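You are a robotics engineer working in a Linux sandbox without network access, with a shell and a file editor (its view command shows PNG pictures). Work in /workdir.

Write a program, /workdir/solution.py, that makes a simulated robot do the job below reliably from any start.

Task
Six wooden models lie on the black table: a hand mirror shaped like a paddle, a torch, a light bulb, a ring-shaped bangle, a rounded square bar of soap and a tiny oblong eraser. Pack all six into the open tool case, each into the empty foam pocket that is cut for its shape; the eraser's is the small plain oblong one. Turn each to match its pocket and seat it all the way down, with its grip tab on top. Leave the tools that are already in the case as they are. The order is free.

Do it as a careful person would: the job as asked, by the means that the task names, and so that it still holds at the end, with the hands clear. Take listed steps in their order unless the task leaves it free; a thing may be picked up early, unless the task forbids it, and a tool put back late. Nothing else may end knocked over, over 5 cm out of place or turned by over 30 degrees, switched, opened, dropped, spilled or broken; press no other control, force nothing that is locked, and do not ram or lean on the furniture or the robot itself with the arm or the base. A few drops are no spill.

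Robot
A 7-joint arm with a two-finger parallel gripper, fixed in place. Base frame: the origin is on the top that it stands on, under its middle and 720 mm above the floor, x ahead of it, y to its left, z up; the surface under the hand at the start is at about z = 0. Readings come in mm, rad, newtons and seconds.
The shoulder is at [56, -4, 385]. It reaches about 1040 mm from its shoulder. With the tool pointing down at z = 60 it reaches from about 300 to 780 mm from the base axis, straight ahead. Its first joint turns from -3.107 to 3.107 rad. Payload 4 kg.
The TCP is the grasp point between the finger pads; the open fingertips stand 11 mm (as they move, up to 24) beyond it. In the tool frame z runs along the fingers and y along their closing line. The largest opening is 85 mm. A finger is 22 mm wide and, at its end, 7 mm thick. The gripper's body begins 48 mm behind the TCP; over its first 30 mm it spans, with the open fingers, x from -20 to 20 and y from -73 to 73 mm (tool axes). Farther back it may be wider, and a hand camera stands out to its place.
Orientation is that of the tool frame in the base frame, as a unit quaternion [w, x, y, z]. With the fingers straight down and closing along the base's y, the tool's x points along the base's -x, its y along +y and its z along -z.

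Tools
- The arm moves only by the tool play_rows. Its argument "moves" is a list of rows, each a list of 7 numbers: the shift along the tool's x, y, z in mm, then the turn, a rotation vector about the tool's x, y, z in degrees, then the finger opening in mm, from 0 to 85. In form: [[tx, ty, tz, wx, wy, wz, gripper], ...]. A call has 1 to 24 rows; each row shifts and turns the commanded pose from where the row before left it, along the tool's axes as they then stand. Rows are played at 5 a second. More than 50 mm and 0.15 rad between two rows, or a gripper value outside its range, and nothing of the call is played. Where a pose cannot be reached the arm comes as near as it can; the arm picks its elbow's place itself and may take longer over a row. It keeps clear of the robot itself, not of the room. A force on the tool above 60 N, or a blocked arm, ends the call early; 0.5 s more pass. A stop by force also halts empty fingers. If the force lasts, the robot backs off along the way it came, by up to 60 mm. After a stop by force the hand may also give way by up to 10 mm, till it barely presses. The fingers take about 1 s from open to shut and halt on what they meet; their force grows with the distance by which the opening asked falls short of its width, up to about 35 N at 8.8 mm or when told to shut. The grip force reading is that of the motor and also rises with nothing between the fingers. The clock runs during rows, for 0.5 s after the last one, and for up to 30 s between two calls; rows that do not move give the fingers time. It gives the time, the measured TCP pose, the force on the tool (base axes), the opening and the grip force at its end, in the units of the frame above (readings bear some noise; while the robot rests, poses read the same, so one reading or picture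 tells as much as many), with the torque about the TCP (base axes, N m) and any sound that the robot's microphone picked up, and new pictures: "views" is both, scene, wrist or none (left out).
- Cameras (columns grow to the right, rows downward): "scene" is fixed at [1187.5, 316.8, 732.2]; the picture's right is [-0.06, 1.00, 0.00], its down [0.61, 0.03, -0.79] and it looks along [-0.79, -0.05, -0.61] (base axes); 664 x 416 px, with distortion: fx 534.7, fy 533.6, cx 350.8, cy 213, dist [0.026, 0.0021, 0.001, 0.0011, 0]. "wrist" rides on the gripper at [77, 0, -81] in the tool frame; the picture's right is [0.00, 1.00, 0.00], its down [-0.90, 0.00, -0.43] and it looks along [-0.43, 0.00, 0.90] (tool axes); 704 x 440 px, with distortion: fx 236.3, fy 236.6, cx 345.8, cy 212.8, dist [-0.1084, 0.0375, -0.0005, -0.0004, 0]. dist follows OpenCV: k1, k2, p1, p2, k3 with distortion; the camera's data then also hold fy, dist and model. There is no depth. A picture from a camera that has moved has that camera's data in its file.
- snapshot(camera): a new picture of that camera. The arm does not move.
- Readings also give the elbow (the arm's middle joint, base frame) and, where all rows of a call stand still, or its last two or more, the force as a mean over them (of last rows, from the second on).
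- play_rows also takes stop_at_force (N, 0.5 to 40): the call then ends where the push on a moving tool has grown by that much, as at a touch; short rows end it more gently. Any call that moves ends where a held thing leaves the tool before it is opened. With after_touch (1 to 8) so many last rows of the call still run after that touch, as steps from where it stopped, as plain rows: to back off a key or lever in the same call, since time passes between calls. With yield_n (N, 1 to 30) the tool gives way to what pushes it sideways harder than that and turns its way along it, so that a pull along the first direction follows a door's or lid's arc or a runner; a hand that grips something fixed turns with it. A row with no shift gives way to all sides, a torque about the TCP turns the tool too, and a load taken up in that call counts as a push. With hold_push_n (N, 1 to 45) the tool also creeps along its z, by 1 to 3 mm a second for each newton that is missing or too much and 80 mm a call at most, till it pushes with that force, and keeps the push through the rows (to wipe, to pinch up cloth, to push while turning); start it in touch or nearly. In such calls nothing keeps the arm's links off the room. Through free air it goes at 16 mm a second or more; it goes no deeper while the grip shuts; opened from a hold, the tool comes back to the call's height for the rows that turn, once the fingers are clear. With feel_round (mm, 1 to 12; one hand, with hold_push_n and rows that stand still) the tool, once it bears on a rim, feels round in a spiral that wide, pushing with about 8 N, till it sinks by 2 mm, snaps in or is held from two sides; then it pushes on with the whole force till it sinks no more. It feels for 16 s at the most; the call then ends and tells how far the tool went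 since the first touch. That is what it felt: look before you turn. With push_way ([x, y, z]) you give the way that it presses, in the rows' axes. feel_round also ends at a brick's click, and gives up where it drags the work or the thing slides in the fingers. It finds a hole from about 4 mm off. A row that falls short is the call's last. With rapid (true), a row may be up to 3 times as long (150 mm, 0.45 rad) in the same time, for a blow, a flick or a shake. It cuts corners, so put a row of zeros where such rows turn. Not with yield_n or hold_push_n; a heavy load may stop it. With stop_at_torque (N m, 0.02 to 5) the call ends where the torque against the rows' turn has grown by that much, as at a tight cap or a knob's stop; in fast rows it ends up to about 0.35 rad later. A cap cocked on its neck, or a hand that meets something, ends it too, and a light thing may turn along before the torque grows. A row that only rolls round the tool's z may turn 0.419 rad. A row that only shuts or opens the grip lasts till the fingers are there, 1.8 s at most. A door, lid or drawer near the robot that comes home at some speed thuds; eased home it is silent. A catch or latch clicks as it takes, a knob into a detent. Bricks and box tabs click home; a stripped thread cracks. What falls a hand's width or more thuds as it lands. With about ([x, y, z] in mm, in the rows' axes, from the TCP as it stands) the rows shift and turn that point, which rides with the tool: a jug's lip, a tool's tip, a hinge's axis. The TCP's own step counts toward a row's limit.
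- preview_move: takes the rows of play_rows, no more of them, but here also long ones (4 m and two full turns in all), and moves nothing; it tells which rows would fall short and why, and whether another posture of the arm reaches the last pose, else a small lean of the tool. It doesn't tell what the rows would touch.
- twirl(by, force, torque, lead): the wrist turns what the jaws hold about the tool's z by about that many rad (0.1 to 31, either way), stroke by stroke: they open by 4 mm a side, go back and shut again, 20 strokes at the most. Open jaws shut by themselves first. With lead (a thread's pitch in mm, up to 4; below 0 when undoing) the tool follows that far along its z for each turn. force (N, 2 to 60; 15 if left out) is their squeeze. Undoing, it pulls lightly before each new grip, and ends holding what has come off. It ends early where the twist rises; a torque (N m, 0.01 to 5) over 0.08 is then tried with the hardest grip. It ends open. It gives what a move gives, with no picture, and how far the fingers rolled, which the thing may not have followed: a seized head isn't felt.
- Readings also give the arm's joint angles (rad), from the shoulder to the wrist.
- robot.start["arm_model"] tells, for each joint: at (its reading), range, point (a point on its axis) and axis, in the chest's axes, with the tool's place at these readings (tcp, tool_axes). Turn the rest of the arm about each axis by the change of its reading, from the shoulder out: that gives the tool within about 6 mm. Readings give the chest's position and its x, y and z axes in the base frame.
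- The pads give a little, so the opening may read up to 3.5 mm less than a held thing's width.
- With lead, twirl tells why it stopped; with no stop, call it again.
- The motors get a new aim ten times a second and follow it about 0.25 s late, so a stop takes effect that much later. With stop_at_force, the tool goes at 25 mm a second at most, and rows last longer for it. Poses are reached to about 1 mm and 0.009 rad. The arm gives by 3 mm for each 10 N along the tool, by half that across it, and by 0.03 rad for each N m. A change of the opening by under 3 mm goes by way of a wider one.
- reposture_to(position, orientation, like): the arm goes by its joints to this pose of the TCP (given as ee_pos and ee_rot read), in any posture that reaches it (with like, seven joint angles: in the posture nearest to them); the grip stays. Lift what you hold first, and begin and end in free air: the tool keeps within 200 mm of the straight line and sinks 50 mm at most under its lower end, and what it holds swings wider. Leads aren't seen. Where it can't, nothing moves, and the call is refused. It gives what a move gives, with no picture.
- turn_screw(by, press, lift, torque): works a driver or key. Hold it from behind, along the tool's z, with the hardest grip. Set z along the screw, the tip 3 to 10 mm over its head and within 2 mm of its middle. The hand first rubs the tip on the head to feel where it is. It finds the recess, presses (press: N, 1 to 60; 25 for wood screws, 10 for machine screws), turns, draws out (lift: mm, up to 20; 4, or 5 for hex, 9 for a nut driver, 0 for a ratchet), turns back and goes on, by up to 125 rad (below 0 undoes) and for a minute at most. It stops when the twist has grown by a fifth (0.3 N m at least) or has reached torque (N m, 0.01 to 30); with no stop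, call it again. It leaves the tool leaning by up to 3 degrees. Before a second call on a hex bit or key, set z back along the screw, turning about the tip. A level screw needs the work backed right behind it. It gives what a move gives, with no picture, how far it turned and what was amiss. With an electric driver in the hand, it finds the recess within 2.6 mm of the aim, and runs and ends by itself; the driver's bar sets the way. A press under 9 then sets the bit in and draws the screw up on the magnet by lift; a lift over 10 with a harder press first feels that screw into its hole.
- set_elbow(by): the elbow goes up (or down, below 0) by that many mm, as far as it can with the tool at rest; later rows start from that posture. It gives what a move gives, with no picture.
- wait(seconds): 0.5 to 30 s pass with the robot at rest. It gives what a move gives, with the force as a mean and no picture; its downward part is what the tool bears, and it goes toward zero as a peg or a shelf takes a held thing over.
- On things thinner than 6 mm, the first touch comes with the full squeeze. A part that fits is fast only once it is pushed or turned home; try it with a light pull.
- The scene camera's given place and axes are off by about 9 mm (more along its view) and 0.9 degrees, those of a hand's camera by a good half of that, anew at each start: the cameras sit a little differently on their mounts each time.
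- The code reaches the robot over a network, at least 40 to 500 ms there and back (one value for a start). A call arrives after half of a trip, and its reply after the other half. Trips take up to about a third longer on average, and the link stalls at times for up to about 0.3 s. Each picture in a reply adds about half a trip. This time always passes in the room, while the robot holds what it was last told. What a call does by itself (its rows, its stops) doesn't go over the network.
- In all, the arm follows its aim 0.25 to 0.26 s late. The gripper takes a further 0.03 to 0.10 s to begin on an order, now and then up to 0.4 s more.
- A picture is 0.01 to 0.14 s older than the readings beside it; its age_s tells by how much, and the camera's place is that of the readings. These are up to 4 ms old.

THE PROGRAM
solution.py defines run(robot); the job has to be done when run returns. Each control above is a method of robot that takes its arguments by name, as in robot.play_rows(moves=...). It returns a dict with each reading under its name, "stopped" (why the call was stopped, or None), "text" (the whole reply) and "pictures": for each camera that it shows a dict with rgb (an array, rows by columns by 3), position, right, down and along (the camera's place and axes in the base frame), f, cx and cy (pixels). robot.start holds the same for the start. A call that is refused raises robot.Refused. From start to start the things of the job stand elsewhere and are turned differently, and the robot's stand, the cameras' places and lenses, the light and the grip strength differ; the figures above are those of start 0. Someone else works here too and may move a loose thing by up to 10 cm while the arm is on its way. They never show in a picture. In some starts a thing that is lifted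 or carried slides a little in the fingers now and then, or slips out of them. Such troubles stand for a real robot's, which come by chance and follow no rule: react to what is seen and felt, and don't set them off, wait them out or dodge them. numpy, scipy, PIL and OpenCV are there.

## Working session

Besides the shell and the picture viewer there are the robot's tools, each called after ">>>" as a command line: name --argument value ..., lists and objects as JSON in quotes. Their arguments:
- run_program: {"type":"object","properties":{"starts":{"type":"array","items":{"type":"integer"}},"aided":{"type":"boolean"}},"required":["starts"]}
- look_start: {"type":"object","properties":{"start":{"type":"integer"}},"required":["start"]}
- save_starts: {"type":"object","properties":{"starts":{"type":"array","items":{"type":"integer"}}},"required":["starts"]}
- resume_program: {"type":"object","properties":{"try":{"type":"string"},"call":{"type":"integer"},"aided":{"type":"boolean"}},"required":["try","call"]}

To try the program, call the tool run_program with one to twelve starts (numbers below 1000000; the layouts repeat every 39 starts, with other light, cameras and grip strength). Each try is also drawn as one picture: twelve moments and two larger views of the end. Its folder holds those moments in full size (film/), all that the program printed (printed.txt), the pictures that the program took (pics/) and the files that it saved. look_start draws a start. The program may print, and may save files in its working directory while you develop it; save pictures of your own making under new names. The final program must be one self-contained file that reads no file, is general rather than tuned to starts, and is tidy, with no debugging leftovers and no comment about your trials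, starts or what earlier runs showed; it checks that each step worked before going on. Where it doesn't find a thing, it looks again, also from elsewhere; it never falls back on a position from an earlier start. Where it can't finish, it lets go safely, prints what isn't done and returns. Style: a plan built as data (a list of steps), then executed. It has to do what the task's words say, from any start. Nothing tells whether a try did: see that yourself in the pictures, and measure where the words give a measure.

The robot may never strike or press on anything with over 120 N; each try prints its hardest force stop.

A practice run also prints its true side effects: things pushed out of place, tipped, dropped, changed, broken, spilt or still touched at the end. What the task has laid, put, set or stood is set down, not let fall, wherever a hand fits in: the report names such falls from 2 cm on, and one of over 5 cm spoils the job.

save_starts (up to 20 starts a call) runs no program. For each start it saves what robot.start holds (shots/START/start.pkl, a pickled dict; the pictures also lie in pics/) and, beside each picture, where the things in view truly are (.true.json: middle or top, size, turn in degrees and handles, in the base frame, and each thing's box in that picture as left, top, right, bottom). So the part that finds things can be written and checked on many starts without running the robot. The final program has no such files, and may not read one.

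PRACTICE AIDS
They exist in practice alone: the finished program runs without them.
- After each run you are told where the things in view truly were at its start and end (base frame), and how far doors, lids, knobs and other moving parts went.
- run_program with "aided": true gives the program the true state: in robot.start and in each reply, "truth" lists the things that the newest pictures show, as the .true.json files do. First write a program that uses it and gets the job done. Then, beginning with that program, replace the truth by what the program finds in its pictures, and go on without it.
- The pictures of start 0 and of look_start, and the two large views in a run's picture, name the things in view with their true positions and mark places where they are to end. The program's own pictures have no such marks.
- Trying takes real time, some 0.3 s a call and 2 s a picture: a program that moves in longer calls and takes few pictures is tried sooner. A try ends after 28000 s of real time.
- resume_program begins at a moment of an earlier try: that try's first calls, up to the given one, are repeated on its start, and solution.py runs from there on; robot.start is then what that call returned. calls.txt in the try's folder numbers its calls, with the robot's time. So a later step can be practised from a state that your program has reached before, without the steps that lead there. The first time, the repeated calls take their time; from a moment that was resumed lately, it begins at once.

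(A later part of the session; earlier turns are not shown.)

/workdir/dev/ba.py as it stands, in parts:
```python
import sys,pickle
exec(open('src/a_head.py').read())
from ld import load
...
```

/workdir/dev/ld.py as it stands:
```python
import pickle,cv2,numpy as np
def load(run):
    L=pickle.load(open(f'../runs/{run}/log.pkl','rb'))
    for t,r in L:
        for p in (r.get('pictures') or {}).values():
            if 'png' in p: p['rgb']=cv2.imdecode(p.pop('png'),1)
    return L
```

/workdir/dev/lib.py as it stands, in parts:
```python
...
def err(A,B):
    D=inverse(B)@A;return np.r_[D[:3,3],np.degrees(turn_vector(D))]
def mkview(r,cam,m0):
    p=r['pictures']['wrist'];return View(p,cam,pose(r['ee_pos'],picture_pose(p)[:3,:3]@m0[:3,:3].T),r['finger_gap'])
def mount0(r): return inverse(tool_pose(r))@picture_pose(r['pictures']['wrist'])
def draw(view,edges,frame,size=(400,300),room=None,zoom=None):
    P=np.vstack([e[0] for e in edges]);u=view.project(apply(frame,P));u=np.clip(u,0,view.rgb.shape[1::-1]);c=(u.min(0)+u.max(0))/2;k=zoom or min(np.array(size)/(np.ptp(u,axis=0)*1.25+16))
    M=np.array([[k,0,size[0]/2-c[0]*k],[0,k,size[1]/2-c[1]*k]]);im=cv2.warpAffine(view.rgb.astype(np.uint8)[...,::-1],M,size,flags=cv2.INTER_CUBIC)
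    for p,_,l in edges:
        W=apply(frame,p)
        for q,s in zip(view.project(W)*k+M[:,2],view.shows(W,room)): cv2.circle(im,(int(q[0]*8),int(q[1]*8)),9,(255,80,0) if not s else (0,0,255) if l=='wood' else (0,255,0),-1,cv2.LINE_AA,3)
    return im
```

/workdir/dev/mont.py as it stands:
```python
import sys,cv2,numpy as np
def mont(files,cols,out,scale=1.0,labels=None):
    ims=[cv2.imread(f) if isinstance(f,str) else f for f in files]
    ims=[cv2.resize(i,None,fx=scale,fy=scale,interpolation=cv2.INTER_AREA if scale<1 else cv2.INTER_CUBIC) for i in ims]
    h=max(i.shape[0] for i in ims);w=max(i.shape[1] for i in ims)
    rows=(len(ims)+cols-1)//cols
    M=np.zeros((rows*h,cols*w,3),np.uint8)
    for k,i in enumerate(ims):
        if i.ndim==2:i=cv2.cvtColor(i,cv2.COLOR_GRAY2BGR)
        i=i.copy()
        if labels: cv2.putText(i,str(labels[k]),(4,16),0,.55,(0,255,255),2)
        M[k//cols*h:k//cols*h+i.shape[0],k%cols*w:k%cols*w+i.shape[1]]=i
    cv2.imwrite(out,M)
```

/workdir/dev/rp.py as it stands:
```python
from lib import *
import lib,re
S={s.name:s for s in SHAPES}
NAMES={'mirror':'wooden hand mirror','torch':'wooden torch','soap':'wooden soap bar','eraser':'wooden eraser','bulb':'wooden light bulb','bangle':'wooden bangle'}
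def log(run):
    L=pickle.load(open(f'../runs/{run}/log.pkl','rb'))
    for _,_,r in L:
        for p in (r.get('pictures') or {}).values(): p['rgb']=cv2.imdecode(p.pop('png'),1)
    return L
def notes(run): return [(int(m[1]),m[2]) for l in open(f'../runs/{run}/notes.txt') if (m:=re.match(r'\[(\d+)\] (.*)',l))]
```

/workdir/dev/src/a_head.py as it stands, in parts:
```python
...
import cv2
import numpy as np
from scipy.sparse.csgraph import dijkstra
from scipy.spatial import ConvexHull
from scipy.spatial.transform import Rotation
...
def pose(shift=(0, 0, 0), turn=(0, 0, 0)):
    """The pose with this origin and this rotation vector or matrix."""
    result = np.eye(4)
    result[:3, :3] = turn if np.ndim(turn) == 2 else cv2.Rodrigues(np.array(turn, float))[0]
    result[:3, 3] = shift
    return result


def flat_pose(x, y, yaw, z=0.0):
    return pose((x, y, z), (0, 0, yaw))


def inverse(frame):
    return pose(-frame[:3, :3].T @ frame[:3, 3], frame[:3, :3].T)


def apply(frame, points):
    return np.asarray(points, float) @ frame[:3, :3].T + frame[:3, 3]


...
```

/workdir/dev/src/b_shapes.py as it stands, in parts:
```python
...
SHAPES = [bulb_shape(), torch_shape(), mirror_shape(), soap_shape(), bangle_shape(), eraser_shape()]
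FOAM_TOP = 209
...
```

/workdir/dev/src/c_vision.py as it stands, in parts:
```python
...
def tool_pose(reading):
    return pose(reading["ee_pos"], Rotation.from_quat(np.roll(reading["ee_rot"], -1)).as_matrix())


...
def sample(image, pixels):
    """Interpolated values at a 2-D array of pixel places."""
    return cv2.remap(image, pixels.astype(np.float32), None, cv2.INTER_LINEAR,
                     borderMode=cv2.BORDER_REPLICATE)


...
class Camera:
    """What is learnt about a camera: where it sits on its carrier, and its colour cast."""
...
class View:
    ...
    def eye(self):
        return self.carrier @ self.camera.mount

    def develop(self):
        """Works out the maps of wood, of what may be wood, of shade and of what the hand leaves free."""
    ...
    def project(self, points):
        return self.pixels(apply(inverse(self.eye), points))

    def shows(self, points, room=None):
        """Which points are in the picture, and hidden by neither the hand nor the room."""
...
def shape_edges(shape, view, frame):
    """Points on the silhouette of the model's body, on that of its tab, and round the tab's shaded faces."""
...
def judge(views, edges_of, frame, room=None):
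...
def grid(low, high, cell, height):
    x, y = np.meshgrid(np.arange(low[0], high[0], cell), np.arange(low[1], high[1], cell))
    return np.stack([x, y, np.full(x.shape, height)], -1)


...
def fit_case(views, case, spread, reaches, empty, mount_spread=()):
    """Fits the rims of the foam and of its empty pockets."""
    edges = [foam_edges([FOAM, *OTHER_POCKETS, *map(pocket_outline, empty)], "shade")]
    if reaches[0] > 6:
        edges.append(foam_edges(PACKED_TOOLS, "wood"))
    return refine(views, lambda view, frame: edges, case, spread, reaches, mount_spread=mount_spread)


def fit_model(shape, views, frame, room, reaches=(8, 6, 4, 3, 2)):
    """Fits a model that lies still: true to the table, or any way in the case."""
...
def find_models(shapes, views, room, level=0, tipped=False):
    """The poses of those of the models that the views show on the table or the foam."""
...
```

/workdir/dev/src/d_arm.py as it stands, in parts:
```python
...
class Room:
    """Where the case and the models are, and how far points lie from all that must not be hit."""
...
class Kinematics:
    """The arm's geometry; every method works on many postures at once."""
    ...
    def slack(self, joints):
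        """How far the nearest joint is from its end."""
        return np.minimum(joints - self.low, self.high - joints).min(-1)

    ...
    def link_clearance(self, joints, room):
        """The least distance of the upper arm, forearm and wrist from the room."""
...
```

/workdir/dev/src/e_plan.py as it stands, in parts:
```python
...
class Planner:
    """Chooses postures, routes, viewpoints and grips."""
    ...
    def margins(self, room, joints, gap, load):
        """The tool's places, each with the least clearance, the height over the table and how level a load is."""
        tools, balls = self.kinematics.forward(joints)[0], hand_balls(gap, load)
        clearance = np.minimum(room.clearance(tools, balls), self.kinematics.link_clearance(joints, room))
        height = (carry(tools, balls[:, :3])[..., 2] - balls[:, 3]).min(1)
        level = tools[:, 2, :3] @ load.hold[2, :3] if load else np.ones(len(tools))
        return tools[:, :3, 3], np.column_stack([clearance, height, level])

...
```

```bash
cd /workdir; cut -c1-210 runs/006_start10/notes.txt | sed -n 1,135p
```

```text
[1] spot_case  t=0 cpu=1.5 ([-13.7, 22.0, 0.0, 0.1, 0.2, -1.0], 'mount', [0.0, 0.0, 0.0, 0.0, 0.0, 0.0])
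[12] measure_case  t=25 cpu=0.9 ([0.4, 0.1, -0.9, -0.1, -0.0, 0.0], 'mount', [-1.2, 2.9, -9.0, -0.2, 0.0, -0.1])
[30] survey_table  t=72 cpu=8.6 []
[30] search bulb t=72 cpu=0.0 
[37] inspect bulb t=96 cpu=2.0 est-true [0.3, -0.2, 0.2] yaw -0.0 tilt 2.4/2 true [542.0, -288.0, 38.0] z [-1.0, 78.0]
[37] choose_grip bulb t=96 cpu=0.4 w=8 lean=-0 twist=0.0 esc=[0.0, 0.0, 45.0] goal=[71.0, 79.0, 165.0] ready=[-0.6, 1.1, 0.0, 1.0, -0.1, 1.3, -0.6] hover=[-1.4, 0.6, -0.0, 1.3, -0.2, 1.1, -2.4]
[40] approach bulb t=104 cpu=0.2 est-true [0.3, -0.2, 0.1] yaw -0.1 tilt 2.5/2 true [542.0, -288.0, 38.0] z [-1.0, 78.0]
[42] grasp bulb t=109 cpu=0.0 (7.0, 21.6, [-0.1, 0.2, -0.6])
[44] measure_load  t=112 cpu=0.0 ([0.6, 0.1, 4.0, -0.1, -0.6, 0.0], 'est-true [-0.9, 1.0, -1.0] yaw -0.0 tilt 2.7/2 true [542.0, -289.0, 80.0] z [41.0, 120.0]', 7.0, 0.91)
[47] stopped reposture_to the held thing left the tool; the commanded pose is now the measured one F [0.4, 0.3, 0.6] gap 0.0
[47] recover  t=120 cpu=0.0 
[53] search bulb t=132 cpu=1.3 
[61] SETBACK inspect it is no longer where it was
[61] recover  t=150 cpu=0.0 
[67] search bulb t=164 cpu=1.2 
[77] SETBACK inspect it is no longer where it was
[77] recover  t=189 cpu=0.0 
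[83] search bulb t=203 cpu=1.2 
[90] SETBACK inspect it is no longer where it was
[90] recover  t=219 cpu=0.0 
[96] search bulb t=232 cpu=1.5 
[104] SETBACK inspect it is no longer where it was
[104] recover  t=251 cpu=0.0 
[104] search torch t=251 cpu=0.0 
[111] inspect torch t=267 cpu=2.4 est-true [-0.4, 0.1, -0.2] yaw 0.3 tilt 0.3/0 true [825.0, -530.0, 29.0] z [0.0, 58.0]
[111] choose_grip torch t=267 cpu=2.4 w=7 lean=50 twist=0.0 esc=[0.0, 0.0, 45.0] goal=[142.0, 156.0, 173.0] ready=[-0.7, 1.4, 0.0, 0.7, 2.3, -0.5, -2.0] hover=[-1.3, 0.6, -0.3, 1.6, -1.7, -0.6, 1.5]
[118] approach torch t=288 cpu=0.1 est-true [-0.3, 0.0, -0.3] yaw 0.3 tilt 0.3/0 true [825.0, -530.0, 29.0] z [0.0, 58.0]
[120] grasp torch t=293 cpu=0.0 (7.4, 21.7, [-0.6, 0.1, 0.1])
[122] measure_load  t=296 cpu=0.0 ([0.3, -0.1, 3.0, 0.2, -0.5, -0.2], 'est-true [1.8, -0.6, -2.1] yaw 0.6 tilt 0.7/0 true [825.0, -530.0, 73.0] z [44.0, 102.0]', 6.9, 0.94)
[131] measure_load  t=321 cpu=0.5 ([-7.9, 0.1, 1.4, 0.0, 7.8, -0.2], 'est-true [-0.4, 1.1, -5.4] yaw 0.2 tilt 7.9/1 true [306.0, -643.0, 280.0] z [249.0, 312.0]', 6.9, 0.48)
[133] measure_load  t=325 cpu=0.0 ([-7.9, 0.1, -1.6, 0.1, 7.4, -0.2], 'est-true [0.0, 3.2, -3.0] yaw 0.2 tilt 0.2/6 true [306.0, -644.0, 249.0] z [210.0, 289.0]', 6.9, 0.81)
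[135] measure_load  t=327 cpu=0.0 ([-7.6, 0.0, -4.1, 0.1, 7.4, -0.2], 'est-true [0.1, 5.3, -1.4] yaw 0.2 tilt 0.3/6 true [306.0, -647.0, 247.0] z [207.0, 286.0]', 6.9, 0.82)
[136] align torch t=329 cpu=0.8 ([1.2, -0.1, -0.5, -0.1, -0.1, -0.0], 0.84)
[137] stopped play_rows touch F [-0.8, 1.4, -1.3] gap 6.9
[137] lower  t=331 cpu=0.0 ([0.8, 0.2, 29.9, 0.2, -0.2, 0.3], [-0.8, 1.4, -1.3])
[139] measure_load  t=333 cpu=0.0 ([-7.0, 0.1, -6.0, 0.1, 7.7, -0.2], 'est-true [0.3, 5.7, 0.7] yaw 0.2 tilt 0.5/6 true [305.0, -648.0, 251.0] z [212.0, 290.0]', 6.9, 0.79)
[141] measure_load  t=336 cpu=0.0 ([-6.6, 0.1, -7.4, -0.0, 6.7, -0.1], 'est-true [0.0, 6.6, 1.8] yaw 0.6 tilt 0.9/6 true [305.0, -649.0, 244.0] z [204.0, 283.0]', 6.9, 0.83)
[142] align torch t=337 cpu=0.2 ([1.2, -0.3, -0.6, -0.1, -0.1, -0.0], 0.84)
[143] stopped play_rows touch F [0.2, 1.3, -0.5] gap 6.9
[143] lower  t=338 cpu=0.0 ([0.9, -0.7, 41.7, -0.2, 0.1, -0.3], [0.2, 1.3, -0.5])
[145] measure_load  t=340 cpu=0.0 ([-7.9, 0.1, -11.8, 0.0, 0.5, -0.2], 'est-true [0.3, 13.1, 5.8] yaw -0.3 tilt 5.9/5 true [305.0, -650.0, 247.0] z [209.0, 285.0]', 6.9, 0.83)
[147] measure_load  t=343 cpu=0.0 ([-8.1, 0.1, -14.6, 0.0, 0.5, -0.1], 'est-true [-0.3, 16.1, 6.1] yaw 0.0 tilt 0.3/1 true [305.0, -659.0, 238.0] z [208.0, 269.0]', 6.9, 0.85)
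[148] align torch t=344 cpu=0.2 ([1.3, -0.4, -0.7, -0.1, -0.1, -0.0], 0.86)
[150] stopped play_rows touch F [0.0, 1.1, 0.9] gap 6.9
[150] lower  t=348 cpu=0.0 ([-3.4, -0.1, 33.5, -0.0, 0.6, 0.1], [0.0, 1.1, 0.9])
[152] measure_load  t=350 cpu=0.0 ([-8.6, 0.0, -17.9, 0.0, -0.8, -0.1], 'est-true [-0.0, 19.9, 8.9] yaw 0.1 tilt 1.0/5 true [304.0, -663.0, 243.0] z [206.0, 281.0]', 6.9, 0.88)
[154] measure_load  t=352 cpu=0.0 ([-9.0, 0.1, -20.3, 0.0, -0.1, -0.2], 'est-true [-0.1, 22.6, 10.0] yaw 0.1 tilt 0.3/6 true [305.0, -664.0, 235.0] z [197.0, 274.0]', 6.9, 0.92)
[155] align torch t=354 cpu=0.2 ([1.4, -0.3, -0.7, -0.1, -0.1, -0.0], 0.88)
[157] stopped play_rows touch F [-0.1, 0.0, -0.1] gap 6.9
[157] lower  t=357 cpu=0.0 ([0.9, 0.5, 37.7, 0.1, -0.2, 0.0], [-0.1, 0.0, -0.1])
[159] measure_load  t=359 cpu=0.0 ([-9.2, 0.1, -21.5, -0.0, 0.3, -0.1], 'est-true [0.0, 22.7, 10.4] yaw 0.1 tilt 0.3/5 true [304.0, -664.0, 239.0] z [201.0, 277.0]', 6.9, 0.97)
[161] measure_load  t=361 cpu=0.0 ([-9.3, 0.1, -23.0, -0.0, 0.7, -0.2], 'est-true [-0.1, 23.8, 11.7] yaw 0.0 tilt 0.6/5 true [305.0, -666.0, 232.0] z [195.0, 270.0]', 6.9, 0.96)
[162] align torch t=362 cpu=0.2 ([1.3, -0.3, -0.8, -0.1, -0.2, -0.1], 0.83)
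[164] stopped play_rows touch F [-1.3, 1.2, -0.4] gap 7.0
[164] lower  t=365 cpu=0.0 ([-0.2, -0.5, 40.4, -0.0, -0.1, 0.3], [-1.3, 1.2, -0.4])
[166] measure_load  t=367 cpu=0.0 ([-8.8, 0.1, -22.3, 0.1, 0.1, -0.2], 'est-true [-0.2, 23.1, 11.9] yaw 0.2 tilt 0.6/4 true [307.0, -667.0, 238.0] z [201.0, 275.0]', 6.8, 0.94)
[168] measure_load  t=369 cpu=0.0 ([-8.6, 0.1, -23.0, 0.1, 0.1, -0.2], 'est-true [0.1, 23.5, 12.4] yaw -0.4 tilt 0.2/5 true [306.0, -666.0, 232.0] z [195.0, 270.0]', 6.8, 0.94)
[169] align torch t=370 cpu=0.1 ([1.5, -0.4, -0.7, -0.1, -0.2, -0.0], 0.83)
[171] stopped play_rows touch F [0.4, 1.5, 0.5] gap 6.8
[171] lower  t=373 cpu=0.0 ([0.5, 0.7, 40.2, 0.0, -0.1, -0.4], [0.4, 1.5, 0.5])
[181] stopped play_rows touch F [0.6, -0.2, 2.2] gap 6.8
[183] recover  t=405 cpu=0.3 
[183] search torch t=405 cpu=0.0 
[190] inspect torch t=419 cpu=2.2 est-true [0.1, 0.2, -0.1] yaw 0.4 tilt 0.6/0 true [825.0, -531.0, 29.0] z [0.0, 58.0]
[190] choose_grip torch t=419 cpu=1.6 w=7 lean=50 twist=0.0 esc=[0.0, 0.0, 45.0] goal=[142.0, 156.0, 173.0] ready=[-0.7, 1.4, 0.0, 0.7, 2.3, -0.5, -2.0] hover=[-1.3, 0.6, -0.3, 1.6, -1.7, -0.6, 1.5]
[194] approach torch t=428 cpu=0.1 est-true [0.2, 0.2, -0.2] yaw 0.4 tilt 0.7/0 true [825.0, -531.0, 29.0] z [0.0, 58.0]
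[196] grasp torch t=433 cpu=0.0 (7.5, 21.8, [0.6, -0.1, -0.3])
[198] measure_load  t=436 cpu=0.0 ([0.2, 0.0, 2.5, 0.2, -0.4, -0.2], 'est-true [2.4, -0.5, -2.7] yaw 0.7 tilt 1.2/1 true [825.0, -531.0, 73.0] z [44.0, 102.0]', 6.8, 0.95)
[207] measure_load  t=460 cpu=0.0 ([-0.1, 0.1, 1.4, 0.1, -0.3, -0.2], 'est-true [0.2, -5.4, 10.2] yaw 0.3 tilt 0.5/8 true [305.0, -638.0, 271.0] z [229.0, 314.0]', 6.8, 0.82)
[209] measure_load  t=464 cpu=0.0 ([0.6, 0.1, 0.9, 0.0, 3.8, -0.1], 'est-true [0.3, -6.7, 10.5] yaw 0.2 tilt 4.4/9 true [307.0, -638.0, 233.0] z [189.0, 277.0]', 6.8, 0.74)
[211] measure_load  t=466 cpu=0.0 ([1.1, 0.0, 0.3, -0.0, 6.7, 0.0], 'est-true [-0.3, -7.6, 10.1] yaw 0.0 tilt 3.1/7 true [307.0, -637.0, 233.0] z [192.0, 273.0]', 6.8, 0.72)
[213] measure_load  t=469 cpu=0.0 ([1.0, -0.0, -0.4, 0.0, 7.6, 0.0], 'est-true [-0.5, -6.3, 10.8] yaw 0.0 tilt 1.0/7 true [307.0, -637.0, 233.0] z [192.0, 273.0]', 6.8, 0.75)
[214] align torch t=470 cpu=0.3 ([1.4, -0.4, -1.0, -0.1, -0.2, 0.0], 0.86)
[215] stopped play_rows touch F [-0.2, -2.2, -0.6] gap 6.8
[215] lower  t=472 cpu=0.0 ([-1.8, -0.6, 33.1, -0.3, 0.1, -0.0], [-0.2, -2.2, -0.6])
[217] measure_load  t=474 cpu=0.0 ([1.9, 0.0, -1.7, 0.0, 12.0, -0.1], 'est-true [-0.4, -7.3, 12.2] yaw 0.0 tilt 4.6/9 true [306.0, -637.0, 237.0] z [192.0, 281.0]', 6.8, 0.72)
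[219] measure_load  t=477 cpu=0.0 ([0.9, -0.0, -3.6, 0.0, 9.9, -0.1], 'est-true [0.0, -4.6, 14.5] yaw -0.0 tilt 1.8/7 true [305.0, -636.0, 232.0] z [191.0, 274.0]', 6.8, 0.76)
[221] measure_load  t=479 cpu=0.0 ([1.1, 0.0, -4.2, 0.0, 13.7, -0.1], 'est-true [0.2, -5.1, 14.6] yaw 0.0 tilt 3.8/10 true [305.0, -638.0, 229.0] z [184.0, 275.0]', 6.8, 0.73)
[223] measure_load  t=482 cpu=0.0 ([-0.3, 0.0, -5.9, 0.1, 11.3, -0.2], 'est-true [0.1, -1.7, 15.6] yaw 0.0 tilt 2.1/8 true [305.0, -637.0, 229.0] z [187.0, 271.0]', 6.8, 0.81)
[224] align torch t=483 cpu=0.3 ([1.4, -0.4, -1.0, -0.1, -0.2, 0.0], 0.86)
[225] stopped play_rows touch F [0.3, -3.3, 0.1] gap 6.8
[225] lower  t=486 cpu=0.0 ([0.2, 0.4, 19.2, 0.1, 0.4, 0.2], [0.3, -3.3, 0.1])
[227] measure_load  t=489 cpu=0.0 ([-1.1, -0.2, -6.9, 0.1, 11.3, -0.0], 'est-true [0.2, 0.0, 15.9] yaw 0.0 tilt 0.4/9 true [306.0, -639.0, 235.0] z [190.0, 280.0]', 6.8, 0.84)
[229] measure_load  t=491 cpu=0.0 ([-1.8, -0.1, -7.8, 0.1, 12.1, -0.0], 'est-true [0.1, 0.4, 16.5] yaw 0.0 tilt 0.8/9 true [305.0, -641.0, 228.0] z [184.0, 273.0]', 6.8, 0.83)
[230] align torch t=493 cpu=0.1 ([1.6, -0.3, -0.9, -0.1, -0.2, -0.0], 0.86)
[232] stopped play_rows touch F [0.0, 0.0, -0.2] gap 6.8
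[232] lower  t=496 cpu=0.0 ([1.6, -0.0, 32.3, 0.2, -0.6, -0.1], [0.0, 0.0, -0.2])
[234] measure_load  t=498 cpu=0.0 ([-2.1, 0.1, -6.8, -0.1, 13.8, -0.0], 'est-true [-0.2, 0.1, 15.6] yaw -0.2 tilt 1.5/10 true [305.0, -644.0, 232.0] z [186.0, 279.0]', 6.8, 0.87)
[236] measure_load  t=500 cpu=0.0 ([-2.8, 0.1, -7.1, -0.1, 14.7, -0.0], 'est-true [-0.6, 0.3, 14.9] yaw -0.1 tilt 1.3/9 true [305.0, -644.0, 227.0] z [182.0, 272.0]', 6.8, 0.85)
[237] align torch t=502 cpu=0.1 ([1.5, -0.2, -1.0, -0.1, -0.2, 0.0], 0.85)
[239] stopped play_rows touch F [0.3, -2.5, -0.2] gap 6.8
[239] lower  t=507 cpu=0.0 ([-1.2, -0.1, 13.0, -0.4, 0.5, -0.1], [0.3, -2.5, -0.2])
[241] measure_load  t=510 cpu=0.0 ([-3.7, -0.1, -7.4, 0.0, 10.4, 0.0], 'est-true [-0.5, -0.4, 14.0] yaw -0.1 tilt 3.8/2 true [306.0, -640.0, 236.0] z [203.0, 269.0]', 6.8, 0.85)
[243] measure_load  t=513 cpu=0.0 ([-3.8, 0.1, -7.0, 0.0, 10.1, -0.1], 'est-true [-0.3, 1.2, 13.8] yaw 0.5 tilt 0.6/6 true [305.0, -643.0, 229.0] z [189.0, 269.0]', 6.8, 0.84)
[244] align torch t=514 cpu=0.1 ([0.6, 1.6, -0.8, -0.1, -0.2, 0.1], 0.77)
[246] stopped play_rows touch F [0.0, -0.8, 0.1] gap 6.8
[246] lower  t=519 cpu=0.0 ([0.7, -0.6, 12.3, 0.4, -0.3, 0.2], [0.0, -0.8, 0.1])
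[248] measure_load  t=522 cpu=0.0 ([-4.6, -0.1, -6.7, 0.1, 6.4, 0.0], 'est-true [-0.1, 0.5, 12.1] yaw 0.2 tilt 3.8/1 true [307.0, -640.0, 237.0] z [206.0, 267.0]', 6.8, 0.83)
[250] measure_load  t=524 cpu=0.0 ([-5.1, -0.1, -5.6, -0.1, 6.5, 0.2], 'est-true [-0.0, 1.5, 11.2] yaw 0.5 tilt 0.1/5 true [308.0, -643.0, 231.0] z [194.0, 268.0]', 6.8, 0.83)
[252] measure_load  t=527 cpu=0.0 ([-5.5, -0.1, -5.6, -0.0, 7.0, 0.2], 'est-true [0.2, 0.9, 10.9] yaw 0.3 tilt 0.6/5 true [301.0, -641.0, 231.0] z [194.0, 268.0]', 6.8, 0.84)
[254] measure_load  t=530 cpu=0.3 ([-5.6, 0.7, -6.7, -1.2, 5.1, 0.7], 'est-true [-7.3, 2.6, 11.8] yaw 8.6 tilt 1.6/12 true [284.0, -640.0, 232.0] z [193.0, 271.0]', 8.1, 0.26)
[255] stopped play_rows stopped in row 6: the held thing left the tool; the commanded pose is now the measured one F [-0.2, -0.6, 0.1] gap 0.0
[255] SETBACK align it slipped out of the fingers
[255] recover  t=532 cpu=0.0 
[264] SETBACK search the arm finds no clear way
[264] recover  t=551 cpu=0.0 
[269] SETBACK search the arm finds no clear way
[269] recover  t=560 cpu=0.0 
[275] SETBACK search the arm finds no clear way
[275] recover  t=571 cpu=0.0 
[275] search mirror t=571 cpu=0.0 
[275] SETBACK inspect the arm finds no clear way
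[275] recover  t=571 cpu=0.0 
[275] search mirror t=571 cpu=0.0 
[275] SETBACK inspect the arm finds no clear way
[275] recover  t=571 cpu=0.0 
[275] search mirror t=571 cpu=0.0 
[275] SETBACK inspect the arm finds no clear way
[275] recover  t=571 cpu=0.0 
[275] search mirror t=571 cpu=0.0 
[275] SETBACK inspect the arm finds no clear way
[275] recover  t=571 cpu=0.0 
[275] search mirror t=571 cpu=0.0 
[275] SETBACK inspect the arm finds no clear way
[275] recover  t=571 cpu=0.0 
[275] search soap t=571 cpu=0.0 
[275] SETBACK inspect the arm finds no clear way
[275] recover  t=571 cpu=0.0 
[275] search soap t=571 cpu=0.0 
[275] SETBACK inspect the arm finds no clear way
[275] recover  t=571 cpu=0.0 
[275] search soap t=571 cpu=0.0 
[275] SETBACK inspect the arm finds no clear way
[275] recover  t=571 cpu=0.0 
[275] search soap t=571 cpu=0.0 
```

```bash
cd /workdir/dev; export OMP_NUM_THREADS=1 OPENBLAS_NUM_THREADS=1; grep -v "recover\|search .* cpu=0.0" ../runs/006_start10/notes.txt | sed -n '108,150p' | cut -c1-170 | uniq -c; cat > t9.py <<'E'
from rp import *
L=log('006_start10');K=Kinematics(L[0][2])
t=next(x for x in L[12][2]['truth'] if x['name']=='mirror pocket')
case=flat_pose(*t['top'][:2],np.radians(t['yaw']))@flat_pose(6,96.8,0);room=Room(case);P=Planner(K)
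print(err(case,np.eye(4)))
for i in [255,257,259,261,263,264,267,269,272,274,275,276,278,316,317,318,319]:
    n,k,r=L[i]
    if 'joint angles' not in r: continue
    q=np.array(r['joint angles']);print(i,n[:5],q,apply(inverse(case),r['ee_pos']).round(),P.margins(room,q[None],85,None)[1][0].round(),K.link_clearance(q[None],room).round(),K.slack(q).round(2))
E
python t9.py
```

```text
      1 [281] inspect bangle t=583 cpu=2.3 est-true [-0.1, 0.1, 0.6] yaw 1.4 tilt 0.0/0 true [502.0, 80.0, 16.0] z [0.0, 32.0]
      1 [281] SETBACK choose_grip no grip on it can be reached
      1 [287] inspect bangle t=600 cpu=2.4 est-true [0.0, 0.3, 0.9] yaw 1.3 tilt 0.0/0 true [502.0, 80.0, 16.0] z [0.0, 32.0]
      1 [287] SETBACK choose_grip no grip on it can be reached
      1 [292] inspect bangle t=614 cpu=2.8 est-true [-0.2, -0.1, 0.4] yaw 1.2 tilt 0.0/0 true [502.0, 80.0, 16.0] z [0.0, 32.0]
      1 [292] SETBACK choose_grip no grip on it can be reached
      1 [298] inspect bangle t=633 cpu=2.4 est-true [-0.1, 0.0, 0.4] yaw 1.3 tilt 0.0/0 true [502.0, 80.0, 16.0] z [0.0, 32.0]
      1 [298] SETBACK choose_grip no grip on it can be reached
      1 [303] inspect bangle t=648 cpu=3.3 est-true [-0.3, 0.1, 0.3] yaw 1.4 tilt 0.0/0 true [502.0, 80.0, 16.0] z [0.0, 32.0]
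      1 [303] SETBACK choose_grip no grip on it can be reached
      5 [303] SETBACK inspect the arm finds no clear way
      1 [310] review  t=671 cpu=0.3 
      1 [319] stopped reposture_to the arm was blocked (forearm on something outside); the commanded pose is now the measured one F [0.1, -0.3, -0.7] gap 84.7
      1 [319] SETBACK search the arm was stopped (the arm was blocked (forearm on something outside); the commanded pose is now the measured one)
      1 [328] stopped reposture_to the arm was blocked; the commanded pose is now the measured one F [-0.2, -0.1, 0.7] gap 84.7
      1 [328] SETBACK search the arm was stopped (the arm was blocked; the commanded pose is now the measured one)
      1 [337] stopped reposture_to the arm was blocked (forearm on something outside); the commanded pose is now the measured one F [1.1, 0.6, -0.1] gap 84.7
      1 [337] SETBACK search the arm was stopped (the arm was blocked (forearm on something outside); the commanded pose is now the measured one)
      1 [346] stopped reposture_to the arm was blocked (forearm on something outside); the commanded pose is now the measured one F [-1.1, -0.8, -0.6] gap 84.7
      1 [346] QERR [0.1, 0.02, -0.02, -0.06, 0.09, 0.02, 0.21]
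      1 [346] SETBACK search the arm was stopped (the arm was blocked (forearm on something outside); the commanded pose is now the measured one)
      1 [355] stopped reposture_to the arm was blocked (forearm on something outside); the commanded pose is now the measured one F [-0.3, -0.5, -0.9] gap 84.7
      1 [355] SETBACK search the arm was stopped (the arm was blocked (forearm on something outside); the commanded pose is now the measured one)
      1 [360] SETBACK search the arm finds no clear way
      1 [366] SETBACK search the arm finds no clear way
      1 [372] SETBACK search the arm finds no clear way
      1 [378] SETBACK search the arm finds no clear way
      1 [384] SETBACK search the arm finds no clear way
     10 [384] SETBACK inspect the arm finds no clear way
      1 [390] inspect bangle t=825 cpu=3.0 est-true [-0.2, -0.0, 0.3] yaw 1.0 tilt 0.0/0 true [502.0, 80.0, 16.0] z [0.0, 32.0]
[ 149.8 -500.     0.     0.     0.   -90. ]
255 play_ [-1.43  0.69 -0.4   1.64 -1.85 -0.48  1.72] [149. 107. 276.] [ 52. 261.   1.] [106.] 0.89
257 repos [-1.12  0.47 -0.36  1.27 -2.49 -1.26  1.84] [ 25. 158. 446.] [146. 433.   1.] [146.] 0.57
259 repos [-1.31  0.45 -0.29  1.29 -2.12 -0.7   1.85] [206.  94. 557.] [115. 533.   1.] [115.] 0.93
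261 repos [-1.68  0.41 -0.13  1.34 -1.39  0.43  1.85] [245.  34. 655.] [ 51. 598.   1.] [51.] 1.14
263 repos [-1.94  0.59  0.02  1.38 -0.86  1.29  1.87] [ 74. -76. 395.] [-108.  382.    1.] [-108.] 0.75
264 play_ [-1.93  0.59  0.02  1.38 -0.86  1.29  1.87] [ 74. -76. 395.] [-107.  381.    1.] [-107.] 0.75
267 repos [-1.36  0.55 -0.04  1.06 -0.06  1.35  1.74] [ 70.  64. 427.] [114. 408.   1.] [114.] 0.69
269 play_ [-1.02  0.53 -0.03  1.05  0.35  1.34  2.13] [ 55. 146. 461.] [149. 447.   1.] [149.] 0.7
272 play_ [-1.68  0.58  0.01  1.05 -0.5   1.39  1.36] [ 99. -17. 446.] [ 20. 431.   1.] [20.] 0.65
274 repos [-1.02  0.53 -0.03  1.05  0.35  1.34  2.14] [ 55. 147. 461.] [149. 447.   1.] [149.] 0.7
275 play_ [-1.02  0.53 -0.03  1.05  0.35  1.34  2.14] [ 55. 147. 461.] [149. 447.   1.] [149.] 0.7
276 repos [-0.55  0.8  -0.24  1.01  0.09  1.57  1.61] [-289.  400.  312.] [119. 291.   1.] [157.] 0.47
278 play_ [-0.33  1.12 -0.35  1.27  0.01  1.22  1.34] [-512.  380.   91.] [58. 58.  1.] [158.] 0.82
316 repos [-1.25  0.35 -0.    1.2   0.09  1.55  2.04] [-42.  33. 480.] [117. 468.   1.] [117.] 0.49
317 play_ [-1.25  0.35 -0.    1.2   0.09  1.55  2.04] [-42.  33. 480.] [117. 467.   1.] [117.] 0.49
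318 repos [-1.47  0.3   0.22  1.41 -0.28  1.49  1.38] [-70. -45. 443.] [ 62. 427.   1.] [62.] 0.55
319 repos [-1.62  0.26  0.34  1.59 -0.57  1.43  0.79] [-78. -72. 436.] [-39. 405.   1.] [-39.] 0.62
```

```bash
cd /workdir/dev; export OMP_NUM_THREADS=1 OPENBLAS_NUM_THREADS=1; cat > t9.py <<'E'
from lib import *
F=pose((1,2,3),(.1,.2,1.3))
for k in range(36):
    F=F@pose((0,0,0),(1e-4,0,1e-3))@(inverse(F)@F)
    if k>27: print(k,np.abs(F[:3,:3]@F[:3,:3].T-np.eye(3)).max())
E
python t9.py; cd ../runs; for r in 005_start0 006_start5 006_start9 006_start12; do echo $r; grep -E "choose_grip|measure_load|lower|confirm" $r/notes.txt | sed -E 's/t=[0-9]+ cpu=[0-9.]+//; s/esc=.*goal/goal/; s/ready.*//; s/true \[[0-9., -]*\] z \[[0-9., -]*\]//; s/\.0\b//g; s/, / /g; s/measure_load/ml/;s/est-true//' | cut -c1-130 | awk '/choose_grip/{n=0} /ml/{n++; if(n>2) next} {print}'; done | head -80
```

```text
28 0.028009898838706304
29 0.08167701792592175
30 0.2253336451042821
31 0.5335636109298979
32 0.8935691740759283
33 0.9962793482024181
34 0.9999726540736538
35 0.999999999961574
005_start0
[36] choose_grip bulb  w=8 lean=-5 twist=0 goal=[71 79 165] 
[43] ml   ([1.2 0 1.7 -0 -0.7 -0.3] ' [0.2 -0.2 -1.1] yaw 0.5 tilt 3.1/3 ' 6.8 0.94)
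[49] ml   ([1.6 0 0.9 0 -0.5 -0.3] ' [-0.1 -0.5 -0.7] yaw 0.6 tilt 0.4/1 ' 6.8 0.95)
[54] lower bulb  ([-2.4 1.1 1.2 -0.4 0.3 0.1] [0.8 0 0.4])
[62] confirm bulb  (' [-0.5 0.7 -0.4] yaw -0.1 tilt 2.4/2 ' 'seat' [-1.5 0.6 0.6 -2.2 0.9 -0.2] 0.79)
[68] choose_grip torch  w=50 lean=25 twist=0 goal=[142 156 173] 
[77] ml   ([-2 -0.1 -0.4 0 0.9 -0.1] ' [0.1 -0.3 -1.4] yaw 0 tilt 0.2/0 ' 50.1 0.97)
[83] ml   ([-1.7 -0.3 -0.8 -0.1 1.3 -0.2] ' [0.5 0.4 -0.8] yaw 0.4 tilt 1.4/1 ' 50.1 0.86)
[88] lower torch  ([-0.1 -0.7 -0.5 0.1 -0.3 0.1] [-1.1 0.4 0.5])
[96] confirm torch  (' [-0.3 0.5 -0.3] yaw 0.3 tilt 0.6/0 ' 'seat' [0.8 -1.1 -0.7 -0.6 -0.2 0.2] 0.8)
[104] choose_grip mirror  w=7 lean=-0 twist=0 goal=[-6 -97 189] 
[113] ml   ([1.8 -0 1.7 -0 0 -0.3] ' [0.4 0.5 -2.3] yaw 0.4 tilt 0.4/0 ' 6.7 0.86)
[117] ml   ([1.7 -0.3 2.2 0.4 0.6 -0.1] ' [0.9 0.3 -3] yaw 0 tilt 0.8/0 ' 6.7 0.88)
[122] lower mirror  ([1.3 -0.8 -2.6 0.3 -0.3 -0] [0 0.6 -0.6])
[130] confirm mirror  (' [1.2 -0.1 -1.6] yaw 0.3 tilt 0.5/0 ' 'seat' [1.4 -0.9 -0.8 0.4 0.3 0.1] 0.89)
[137] choose_grip soap  w=35 lean=15 twist=0 goal=[80 -1 185] 
[145] ml   ([-1.1 0 2.7 0 0.6 -0] ' [-0.8 -1 -2.1] yaw 0.1 tilt 0.4/0 ' 36 0.81)
[149] ml   ([-0.4 -0.2 1.7 0.2 1.2 -0] ' [0 -0.3 -0.2] yaw 0.5 tilt 1.4/0 ' 36 0.72)
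[154] lower soap  ([-0.1 1.6 -0.1 -0.1 0.1 -0.1] [-0.5 0.4 0.7])
[162] confirm soap  (' [0 -0.2 0.1] yaw 0.1 tilt 0.6/0 ' 'seat' [-0.1 1.4 0.4 -0.3 0.7 -0] 0.88)
[168] choose_grip bangle  w=7 lean=5 twist=0 goal=[-14 -2 191] 
[180] ml   ([1.2 0.2 3.7 0.7 -4.2 -0.9] ' [-1 0.4 -3] yaw 0.7 tilt 3.9/0 ' 6.9 0.85)
[184] ml   ([1.3 -0.1 2 0.2 -2.4 -1.4] ' [0.4 0 -0.9] yaw 1.7 tilt 2.2/0 ' 6.9 0.8)
[189] lower bangle  ([0.2 -0.7 0.1 0.1 -0.1 0.2] [-0.7 -0.7 1])
[197] confirm bangle  (' [-0.1 0.5 -0.4] yaw 0.7 tilt 0.7/0 ' 'seat' [0.2 -0.8 0.2 -0.2 -0.8 0.4] 0.77)
[205] choose_grip eraser  w=5 lean=-5 twist=0 goal=[-96 -47 193] 
[216] ml   ([-0.5 -0.4 2.2 0 -6.4 0.2] ' [-0.9 1.1 -2] yaw 0.2 tilt 6.4/0 ' 4.8 0.82)
[220] ml   ([-0.2 -0.4 1.1 0.1 -4.6 0.1] ' [0.1 -0.1 -1.2] yaw -0.1 tilt 4.8/0 ' 4.8 0.79)
[225] lower eraser  ([0.6 0.3 1.3 0 0 0.3] [0 0.2 0.5])
[233] confirm eraser  (' [-0 0.6 0.2] yaw 0.3 tilt 1.5/0 ' 'seat' [-0.8 0.3 0.3 -1.6 -0.3 0.1] 0.76)
006_start5
[35] choose_grip bulb  w=8 lean=30 twist=0 goal=[192 596 0] 
[48] ml   ([0.2 -0.1 1 0.1 0.6 0.1] ' [0.2 0.8 -0.3] yaw 0.1 tilt 3/3 ' 7.4 0.86)
[52] ml   ([0.9 0.1 -0.5 -0.1 0.3 0] ' [-0.2 -0.8 0.9] yaw 0 tilt 0.3/1 ' 7.4 0.89)
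[57] lower   ([0.5 0.4 4.3 0.2 -0 0] [-0.3 0.5 0.5])
[59] confirm bulb  (' [0.3 0.3 0.4] yaw 0 tilt 0.2/2 ' 'seat' [0.5 0.4 4.3 0.2 -0 0] 0.89)
[67] choose_grip bulb  w=26 lean=20 twist=0 goal=[71 79 165] 
[78] ml   ([0.2 0.4 0.6 0 0.5 -0.1] ' [0.6 -0.8 -0.1] yaw -0.3 tilt 2/2 ' 26.1 0.86)
[82] ml   ([0.1 1 3.1 -0.4 0.9 -0] ' [1 -0.7 1] yaw -0.5 tilt 1/3 ' 26.1 0.94)
[87] lower   ([1 0.7 3.1 -0.1 0.3 -0.2] [-0.2 1 1])
[94] confirm bulb  (' [-0.3 0.3 0.4] yaw 0.2 tilt 1.5/2 ' 'seat' [0.5 -0.1 1.3 -1.4 0.3 0.2] 0.78)
[100] choose_grip torch  w=7 lean=25 twist=0 goal=[142 156 173] 
[111] ml   ([0.3 -0.2 2.5 0.1 0 0.1] ' [1.1 -0.9 -2.6] yaw -0.6 tilt 0.6/0 ' 6.7 0.86)
[117] ml   ([-0.2 -0 0 0 0.6 -0] ' [-0.2 0.5 -0.7] yaw -0.3 tilt 0.6/0 ' 6.7 0.86)
[124] lower   ([0.5 0.1 4.1 -0 0 0.1] [-0.3 -0.3 0.5])
[132] confirm torch  (' [-0.2 -0.6 -0.6] yaw -0.1 tilt 0.3/0 ' 'seat' [-0.8 0.1 -1.2 -0.3 -0 0.1] 0.8)
[139] choose_grip mirror  w=7 lean=-0 twist=0 goal=[43 502 0] 
[150] ml   ([0.2 -0.2 2.7 0.1 0.5 0.3] ' [-0.8 -1.4 -3.6] yaw 0 tilt 0.8/0 ' 6.8 0.92)
[154] ml   ([-0.1 -0.2 2.3 0.2 0.3 0.6] ' [0.3 0.2 -2.7] yaw -0.9 tilt 0.3/0 ' 6.8 0.91)
[159] lower   ([0.2 1.4 -1.3 0.1 -0.2 -0.2] [-1 0.1 0.7])
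[161] confirm mirror  (' [0.7 1.4 -9.1] yaw -0.3 tilt 0.3/0 ' 'seat' [0.2 1.4 -1.3 0.1 -0.2 -0.2] 0.92)
[168] choose_grip mirror  w=44 lean=45 twist=0 goal=[-6 -97 189] 
[178] ml   ([-0.3 0.1 0.7 0 -0.9 -0] ' [-0.9 -0.5 -0.7] yaw 0.3 tilt 1/0 ' 44 0.94)
[181] ml   ([0.1 -0.1 0.6 0.1 -0.9 0] ' [0 -0.3 -0.6] yaw -0.3 tilt 0.7/0 ' 44 0.89)
[186] lower   ([0.6 -1.8 -0.6 0 -0.3 0.1] [-1 -0.3 1.2])
[194] confirm mirror  (' [0.7 -0.8 -1.3] yaw -0 tilt 0.4/0 ' 'seat' [0.5 -1.6 -1 0.5 -0.1 -0] 0.91)
[201] choose_grip soap  w=7 lean=50 twist=0 goal=[80 -1 185] 
[213] ml   ([0.3 0 1.7 0.2 -1.7 0.1] ' [-0.8 0.6 -0.5] yaw 0.2 tilt 1.8/0 ' 6.9 0.98)
[217] ml   ([0.4 0.1 0.9 0.2 -0.6 0.4] ' [0.4 0.1 -0] yaw -0.1 tilt 0.8/0 ' 6.9 0.73)
[222] lower   ([-1.4 -0.1 1 0.1 0.4 -0.3] [0.6 0.1 1.5])
[229] confirm soap  (' [0.1 0.3 -0.2] yaw -0 tilt 0.4/0 ' 'seat' [-0.6 0.3 -0.2 -0 -0.4 0.9] 0.9)
[237] choose_grip bangle  w=7 lean=-5 twist=0 goal=[40 400 0] 
[248] ml   ([-0.3 -0.2 2 -0.1 -0.8 0.1] ' [-0.9 1 -2.8] yaw 0 tilt 1/0 ' 6.9 0.84)
[253] ml   ([-0.3 -0.3 1.5 0.1 -1 0.5] ' [-0.7 -0.6 -1.2] yaw -0.8 tilt 0.8/0 ' 6.9 0.89)
[258] lower   ([0.4 0.4 -0.5 0.2 -0.1 0] [-0.8 -0.1 0.5])
[260] confirm bangle  (' [-1 -0.1 -8.4] yaw -0.9 tilt 0.2/1 ' 'seat' [0.4 0.4 -0.5 0.2 -0.1 0] 0.82)
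[269] choose_grip bangle  w=12 lean=25 twist=0 goal=[-14 -2 191] 
[278] ml   ([0 -0 -0.1 0 -1 0] ' [-0.1 -0.1 1.5] yaw 0.3 tilt 1/0 ' 11.7 0.09)
[283] ml   ([0.1 0.1 0.5 0 -0.1 -0.1] ' [1.3 -0.1 1.3] yaw 0.9 tilt 0.1/0 ' 11.7 0.13)
[288] lower   ([0.6 0.3 1.9 -0 -0.1 -0.1] [0.2 0.4 0.7])
[296] confirm bangle  (' [0.4 0 0.8] yaw 0.8 tilt 1.1/0 ' 'seat' [0.6 1.2 1.5 -0.2 0.9 -0.3] 0.78)
[303] choose_grip eraser  w=22 lean=-20 twist=0 goal=[-96 -47 193] 
[310] ml   ([-0.4 0.2 0.9 -0.1 -3.1 0.5] ' [0.3 -1.4 -1.3] yaw 1.2 tilt 3.5/0 ' 22.1 0.79)
[314] ml   ([11.8 -0.1 4.4 -0.1 -24.7 0.1] ' [-3.3 2.9 1.2] yaw 0 tilt 25/0 ' 22.1 0.66)
[334] choose_grip eraser  w=22 lean=15 twist=0 goal=[-96 -47 193] 
[346] ml   ([0.8 0.3 3.4 -0.1 -8.2 -0] ' [-0 -2 -2.9] yaw 0.3 tilt 7.9/0 ' 22.2 0.81)
[351] ml   ([0.1 0.1 1.5 0 -4.4 -0.1] ' [0.6 -0.6 -1.7] yaw 0.1 tilt 4.4/0 ' 22.2 0.81)
[358] lower   ([0.4 0.7 4.9 0.1 -0.1 -0.1] [-0.3 0.4 1])
[366] confirm eraser  (' [-0.1 -0.3 -0.1] yaw 0.2 tilt 0.4/0 ' 'seat' [0.5 -0.1 -0.4 -0.3 0.4 0.2] 0.83)
```

```bash
cd /workdir/dev; cp -r src old/src1; python - <<'E'
import re
p='src/a_head.py';s=open(p).read()
s=s.replace('''def inverse(frame):
    return pose(-frame[:3, :3].T @ frame[:3, 3], frame[:3, :3].T)


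''','')
s=s.replace("import numpy as np\n","import numpy as np\nfrom numpy.linalg import inv as inverse\n")
open(p,'w').write(s)
E
cat shapefit.py; cat mont.py; cat > ep.py <<'E'
"""episodes from logs: per run camera, case; per grasp: table views, in-hand views"""
from rp import *
import ast
def setup(run):
    L=log(run);N=notes(run);m0=mount0(L[0][2]);cam=Camera(m0)
    end=next(i for i,t in N if t.startswith('measure_case'))
    idx=[i for i in range(1,end+1) if 'wrist' in (L[i][2].get('pictures') or {})][-4:]
    t=next(x for i in idx for x in L[i][2]['truth'] if x['name']=='mirror pocket')
    case=flat_pose(*t['top'][:2],np.radians(t['yaw']))@flat_pose(6,96.8,0)
    views=[mkview(L[i][2],cam,m0) for i in idx]
    foam=apply(case,grid((-300,195),(330,240),10,FOAM_TOP))
    red,_,blue=np.median(np.vstack([sample(v.rgb,v.project(foam))[v.shows(foam)] for v in views]),0);cam.blue_gain=red/blue
    for v in views: v.develop()
    for reaches in ((14,12,10,8,6),(4,3,2,2)): case=fit_case(views,case,(10,10,1,.004,.004,.05),reaches,SHAPES,mount_spread=(5,5,6,.01,.01,.01)).frame
    return L,N,m0,cam,case
def pics(L,a,b): return [i for i in range(a+1,b+1) if 'wrist' in (L[i][2].get('pictures') or {})]
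def tr(L,i,sh): return next((x for x in L[i][2].get('truth') or [] if x['name']==NAMES[sh.name]),None)
def episodes(run):
    L,N,m0,cam,case=setup(run);room=Room(case);E=[];prev=0;e=None
    for i,t in N:
        w=t.split()
        if w[0]=='inspect': e=dict(run=run,shape=S[w[1]],table=pics(L,prev,i),hand=[])
        elif w[0]=='choose_grip': e['grip']=' '.join(w[4:7])
        elif w[0]=='approach': e['table']+=pics(L,prev,i)
        elif w[0]=='grasp':
            e['tool']=tool_pose(L[i][2]);e['gi']=i
            e['tv']=[mkview(L[k][2],cam,m0) for k in e['table']]
            f=find_models([e['shape']],e['tv'][:-1],room,0,False)
            if e['shape'] in f and 'twist=0.0' in e['grip']:
                e['frame']=fit_model(e['shape'],e['tv'],f[e['shape']],room).frame;e['room']=room;E.append(e)
        elif w[0]=='measure_load' and 'done' not in e: e['hand'].append((i,mkview(L[i][2],cam,m0),tr(L,i,e['shape'])))
        elif w[0]=='lower': e['done']=1
        if w[0] not in('REFUSED','QERR','SOUND','stopped'): prev=i
    return E
if __name__=='__main__':
    import sys
    E=[e for r in sys.argv[2:] for e in episodes(r)]
    for e in E:
        e['shape']=e['shape'].name
        for v in e['tv']+[h[1] for h in e['hand']]:
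            v.rgb=v.rgb.astype(np.uint8);del v.wood,v.solid,v.shade,v.free
    pickle.dump(E,open(sys.argv[1],'wb'));print(len(E))
E
export OMP_NUM_THREADS=1 OPENBLAS_NUM_THREADS=1; time python ep.py ep1.pkl 005_start0 006_start{4,5,9,10,12,26}
```

```text
from t2 import *
from scipy.spatial import cKDTree
import sys
def normals(v,F,p,d):
    u=v.project(apply(F,p));return u,unit(v.project(apply(F,p+.1*d))-u)[:,::-1]*(-1,1)
def fitshape(k,sets,fixed=(),its=8):
    fn=globals()[k+'_shape'];sig=inspect.signature(fn).parameters;names=list(sig);x0=np.array([sig[n].default for n in names],float)
    sc=np.array([1e-4 if n in fixed else .05 if n in('ap','tp') else 2. for n in names]);x=np.zeros(len(names)+6*len(sets));n=len(names)
    def build(x): return fn(*(x0+x[:n]*sc)),[ax@pose(*(x[n+6*i:n+6+6*i]*sp).reshape(2,3))@inverse(ax)@F for i,(V,F,sp,ax) in enumerate(sets)]
    for it in range(its):
        sh,Fs=build(x);M=[]
        for i,(V,*_) in enumerate(sets):
            for v in V:
                for j,e in enumerate(shape_edges(sh,v,Fs[i])):
                    f=find_edges(v,Fs[i],[e],5 if it<3 else 3,None)
                    if f: M.append((i,v,j,v.project(apply(Fs[i],f[0])),f[1],f[2],f[3]))
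        def res(x):
            sh,Fs=build(x);out=[];cache={}
            for i,v,j,u0,n0,pl,w in M:
                E=cache.get(id(v)) or cache.setdefault(id(v),shape_edges(sh,v,Fs[i]))
                if j>=len(E): out.append(np.full(len(w),np.nan));continue
                u,nn=normals(v,Fs[i],*E[j][:2]);d,idx=cKDTree(np.c_[u,30*nn]).query(np.c_[u0,30*n0])
                out.append(np.where((nn[idx]*n0).sum(1)>.9,((u[idx]-pl)*n0).sum(1),np.nan))
            return np.concatenate(out)
        r=res(x);J=np.column_stack([(res(x+.1*e)-r)/.1 for e in np.eye(len(x))]);J=np.nan_to_num(J);J[np.abs(J)>25]=0
        w=np.concatenate([m[-1] for m in M])/(1+(r/(2 if it<3 else 1))**2)*.5
        x=x-np.linalg.solve((J.T*w)@J+np.eye(len(x)),(J.T*w)@r+x)
    sh,Fs=build(x)
    print(k,', '.join(f'{a}={round(b,3 if a in ("ap","tp") else 1)}' for a,b in zip(names,x0+x[:n]*sc)))
    for (V,F,*_),G in zip(sets,Fs): print('   ',err(G,F),round(judge(V,lambda v,F:shape_edges(sh,v,F),G).score,2))
    return sh,Fs
if __name__=='__main__':
  D=[calib('004_start3',flat_pose(500,-150,0)),calib('004_start27',flat_pose(500,-50,0),None,20)];ims=[]
  for n,k in (('wooden hand mirror','mirror'),('wooden torch','torch'),('wooden soap bar','soap'),('wooden eraser','eraser'),('wooden light bulb','bulb'),('wooden bangle','bangle')):
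    sh=SHAPES[k];sets=[]
    for di,(L,cam,m,_,_) in enumerate(D):
        R=[r for t,r in L if t==n and not r['stopped']]
        if not R: continue
        T={y['name']:y for y in R[0]['truth']}[n];O=flat_pose(*T['centre'][:2],np.radians(T['yaw']+90*(k=='eraser')))
        V=[mkview(r,cam,m) for r in R];ax=O@sh.axle if sh.axle is not None else O;sp=np.array([.2,.5,.1,.001,.001,.01])
        if k=='bulb' and di==0:
            O=ax@pose((0,-5,0),(-.6,0,0))@inverse(sh.axle);sp=np.array([3,3,3,.1,.1,.1]);O=refine(V,lambda v,F:shape_edges(sh,v,F),O,sp,(8,6,4,3,2),axes=ax).frame
        sets.append((V,O,sp,ax))
    sh,Fs=fitshape(k,sets)
    if k in('bulb',):
      for (V,*_),F in zip(sets,Fs): ims+=[draw(v,shape_edges(sh,v,F),F) for v in V[1:5]]
  mont(ims,4,'m1.png')
import sys,cv2,numpy as np
def mont(files,cols,out,scale=1.0,labels=None):
    ims=[cv2.imread(f) if isinstance(f,str) else f for f in files]
    ims=[cv2.resize(i,None,fx=scale,fy=scale,interpolation=cv2.INTER_AREA if scale<1 else cv2.INTER_CUBIC) for i in ims]
    h=max(i.shape[0] for i in ims);w=max(i.shape[1] for i in ims)
    rows=(len(ims)+cols-1)//cols
    M=np.zeros((rows*h,cols*w,3),np.uint8)
    for k,i in enumerate(ims):
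        if i.ndim==2:i=cv2.cvtColor(i,cv2.COLOR_GRAY2BGR)
        i=i.copy()
        if labels: cv2.putText(i,str(labels[k]),(4,16),0,.55,(0,255,255),2)
        M[k//cols*h:k//cols*h+i.shape[0],k%cols*w:k%cols*w+i.shape[1]]=i
    cv2.imwrite(out,M)
46
real	0m47.398s
user	0m44.046s
sys	0m3.239s
```

```bash
cd /workdir/dev; export OMP_NUM_THREADS=1 OPENBLAS_NUM_THREADS=1; cat >> rp.py <<'E'
def eps(name=None,files=None):
    E=[e for f in files or sorted(glob.glob('ep?.pkl')) for e in pickle.load(open(f,'rb')) if name in (None,e['shape'])]
    for e in E:
        e['shape']=S[e['shape']]
        for v in e['tv']+[h[1] for h in e['hand']]: v.rgb=np.float32(v.rgb);v.develop()
    return E
E
cat > t10.py <<'E'
from rp import *
import sys
ims=[];labs=[]
for n in sys.argv[1:]:
  for e in eps(n)[:6]:
    i,v,t=e['hand'][0];F=v.carrier@inverse(e['tool'])@e['frame'];sh=e['shape']
    ims.append(draw(v,shape_edges(sh,v,F),F,(380,270)));labs.append(f"{e['run'][4:]} {e['grip'][:-10]} {judge([v],partial(shape_edges,sh),F).score:.2f}")
mont(ims,4,'m1.png',1,labs)
E
python t10.py eraser soap
```

```text
(no output)
```

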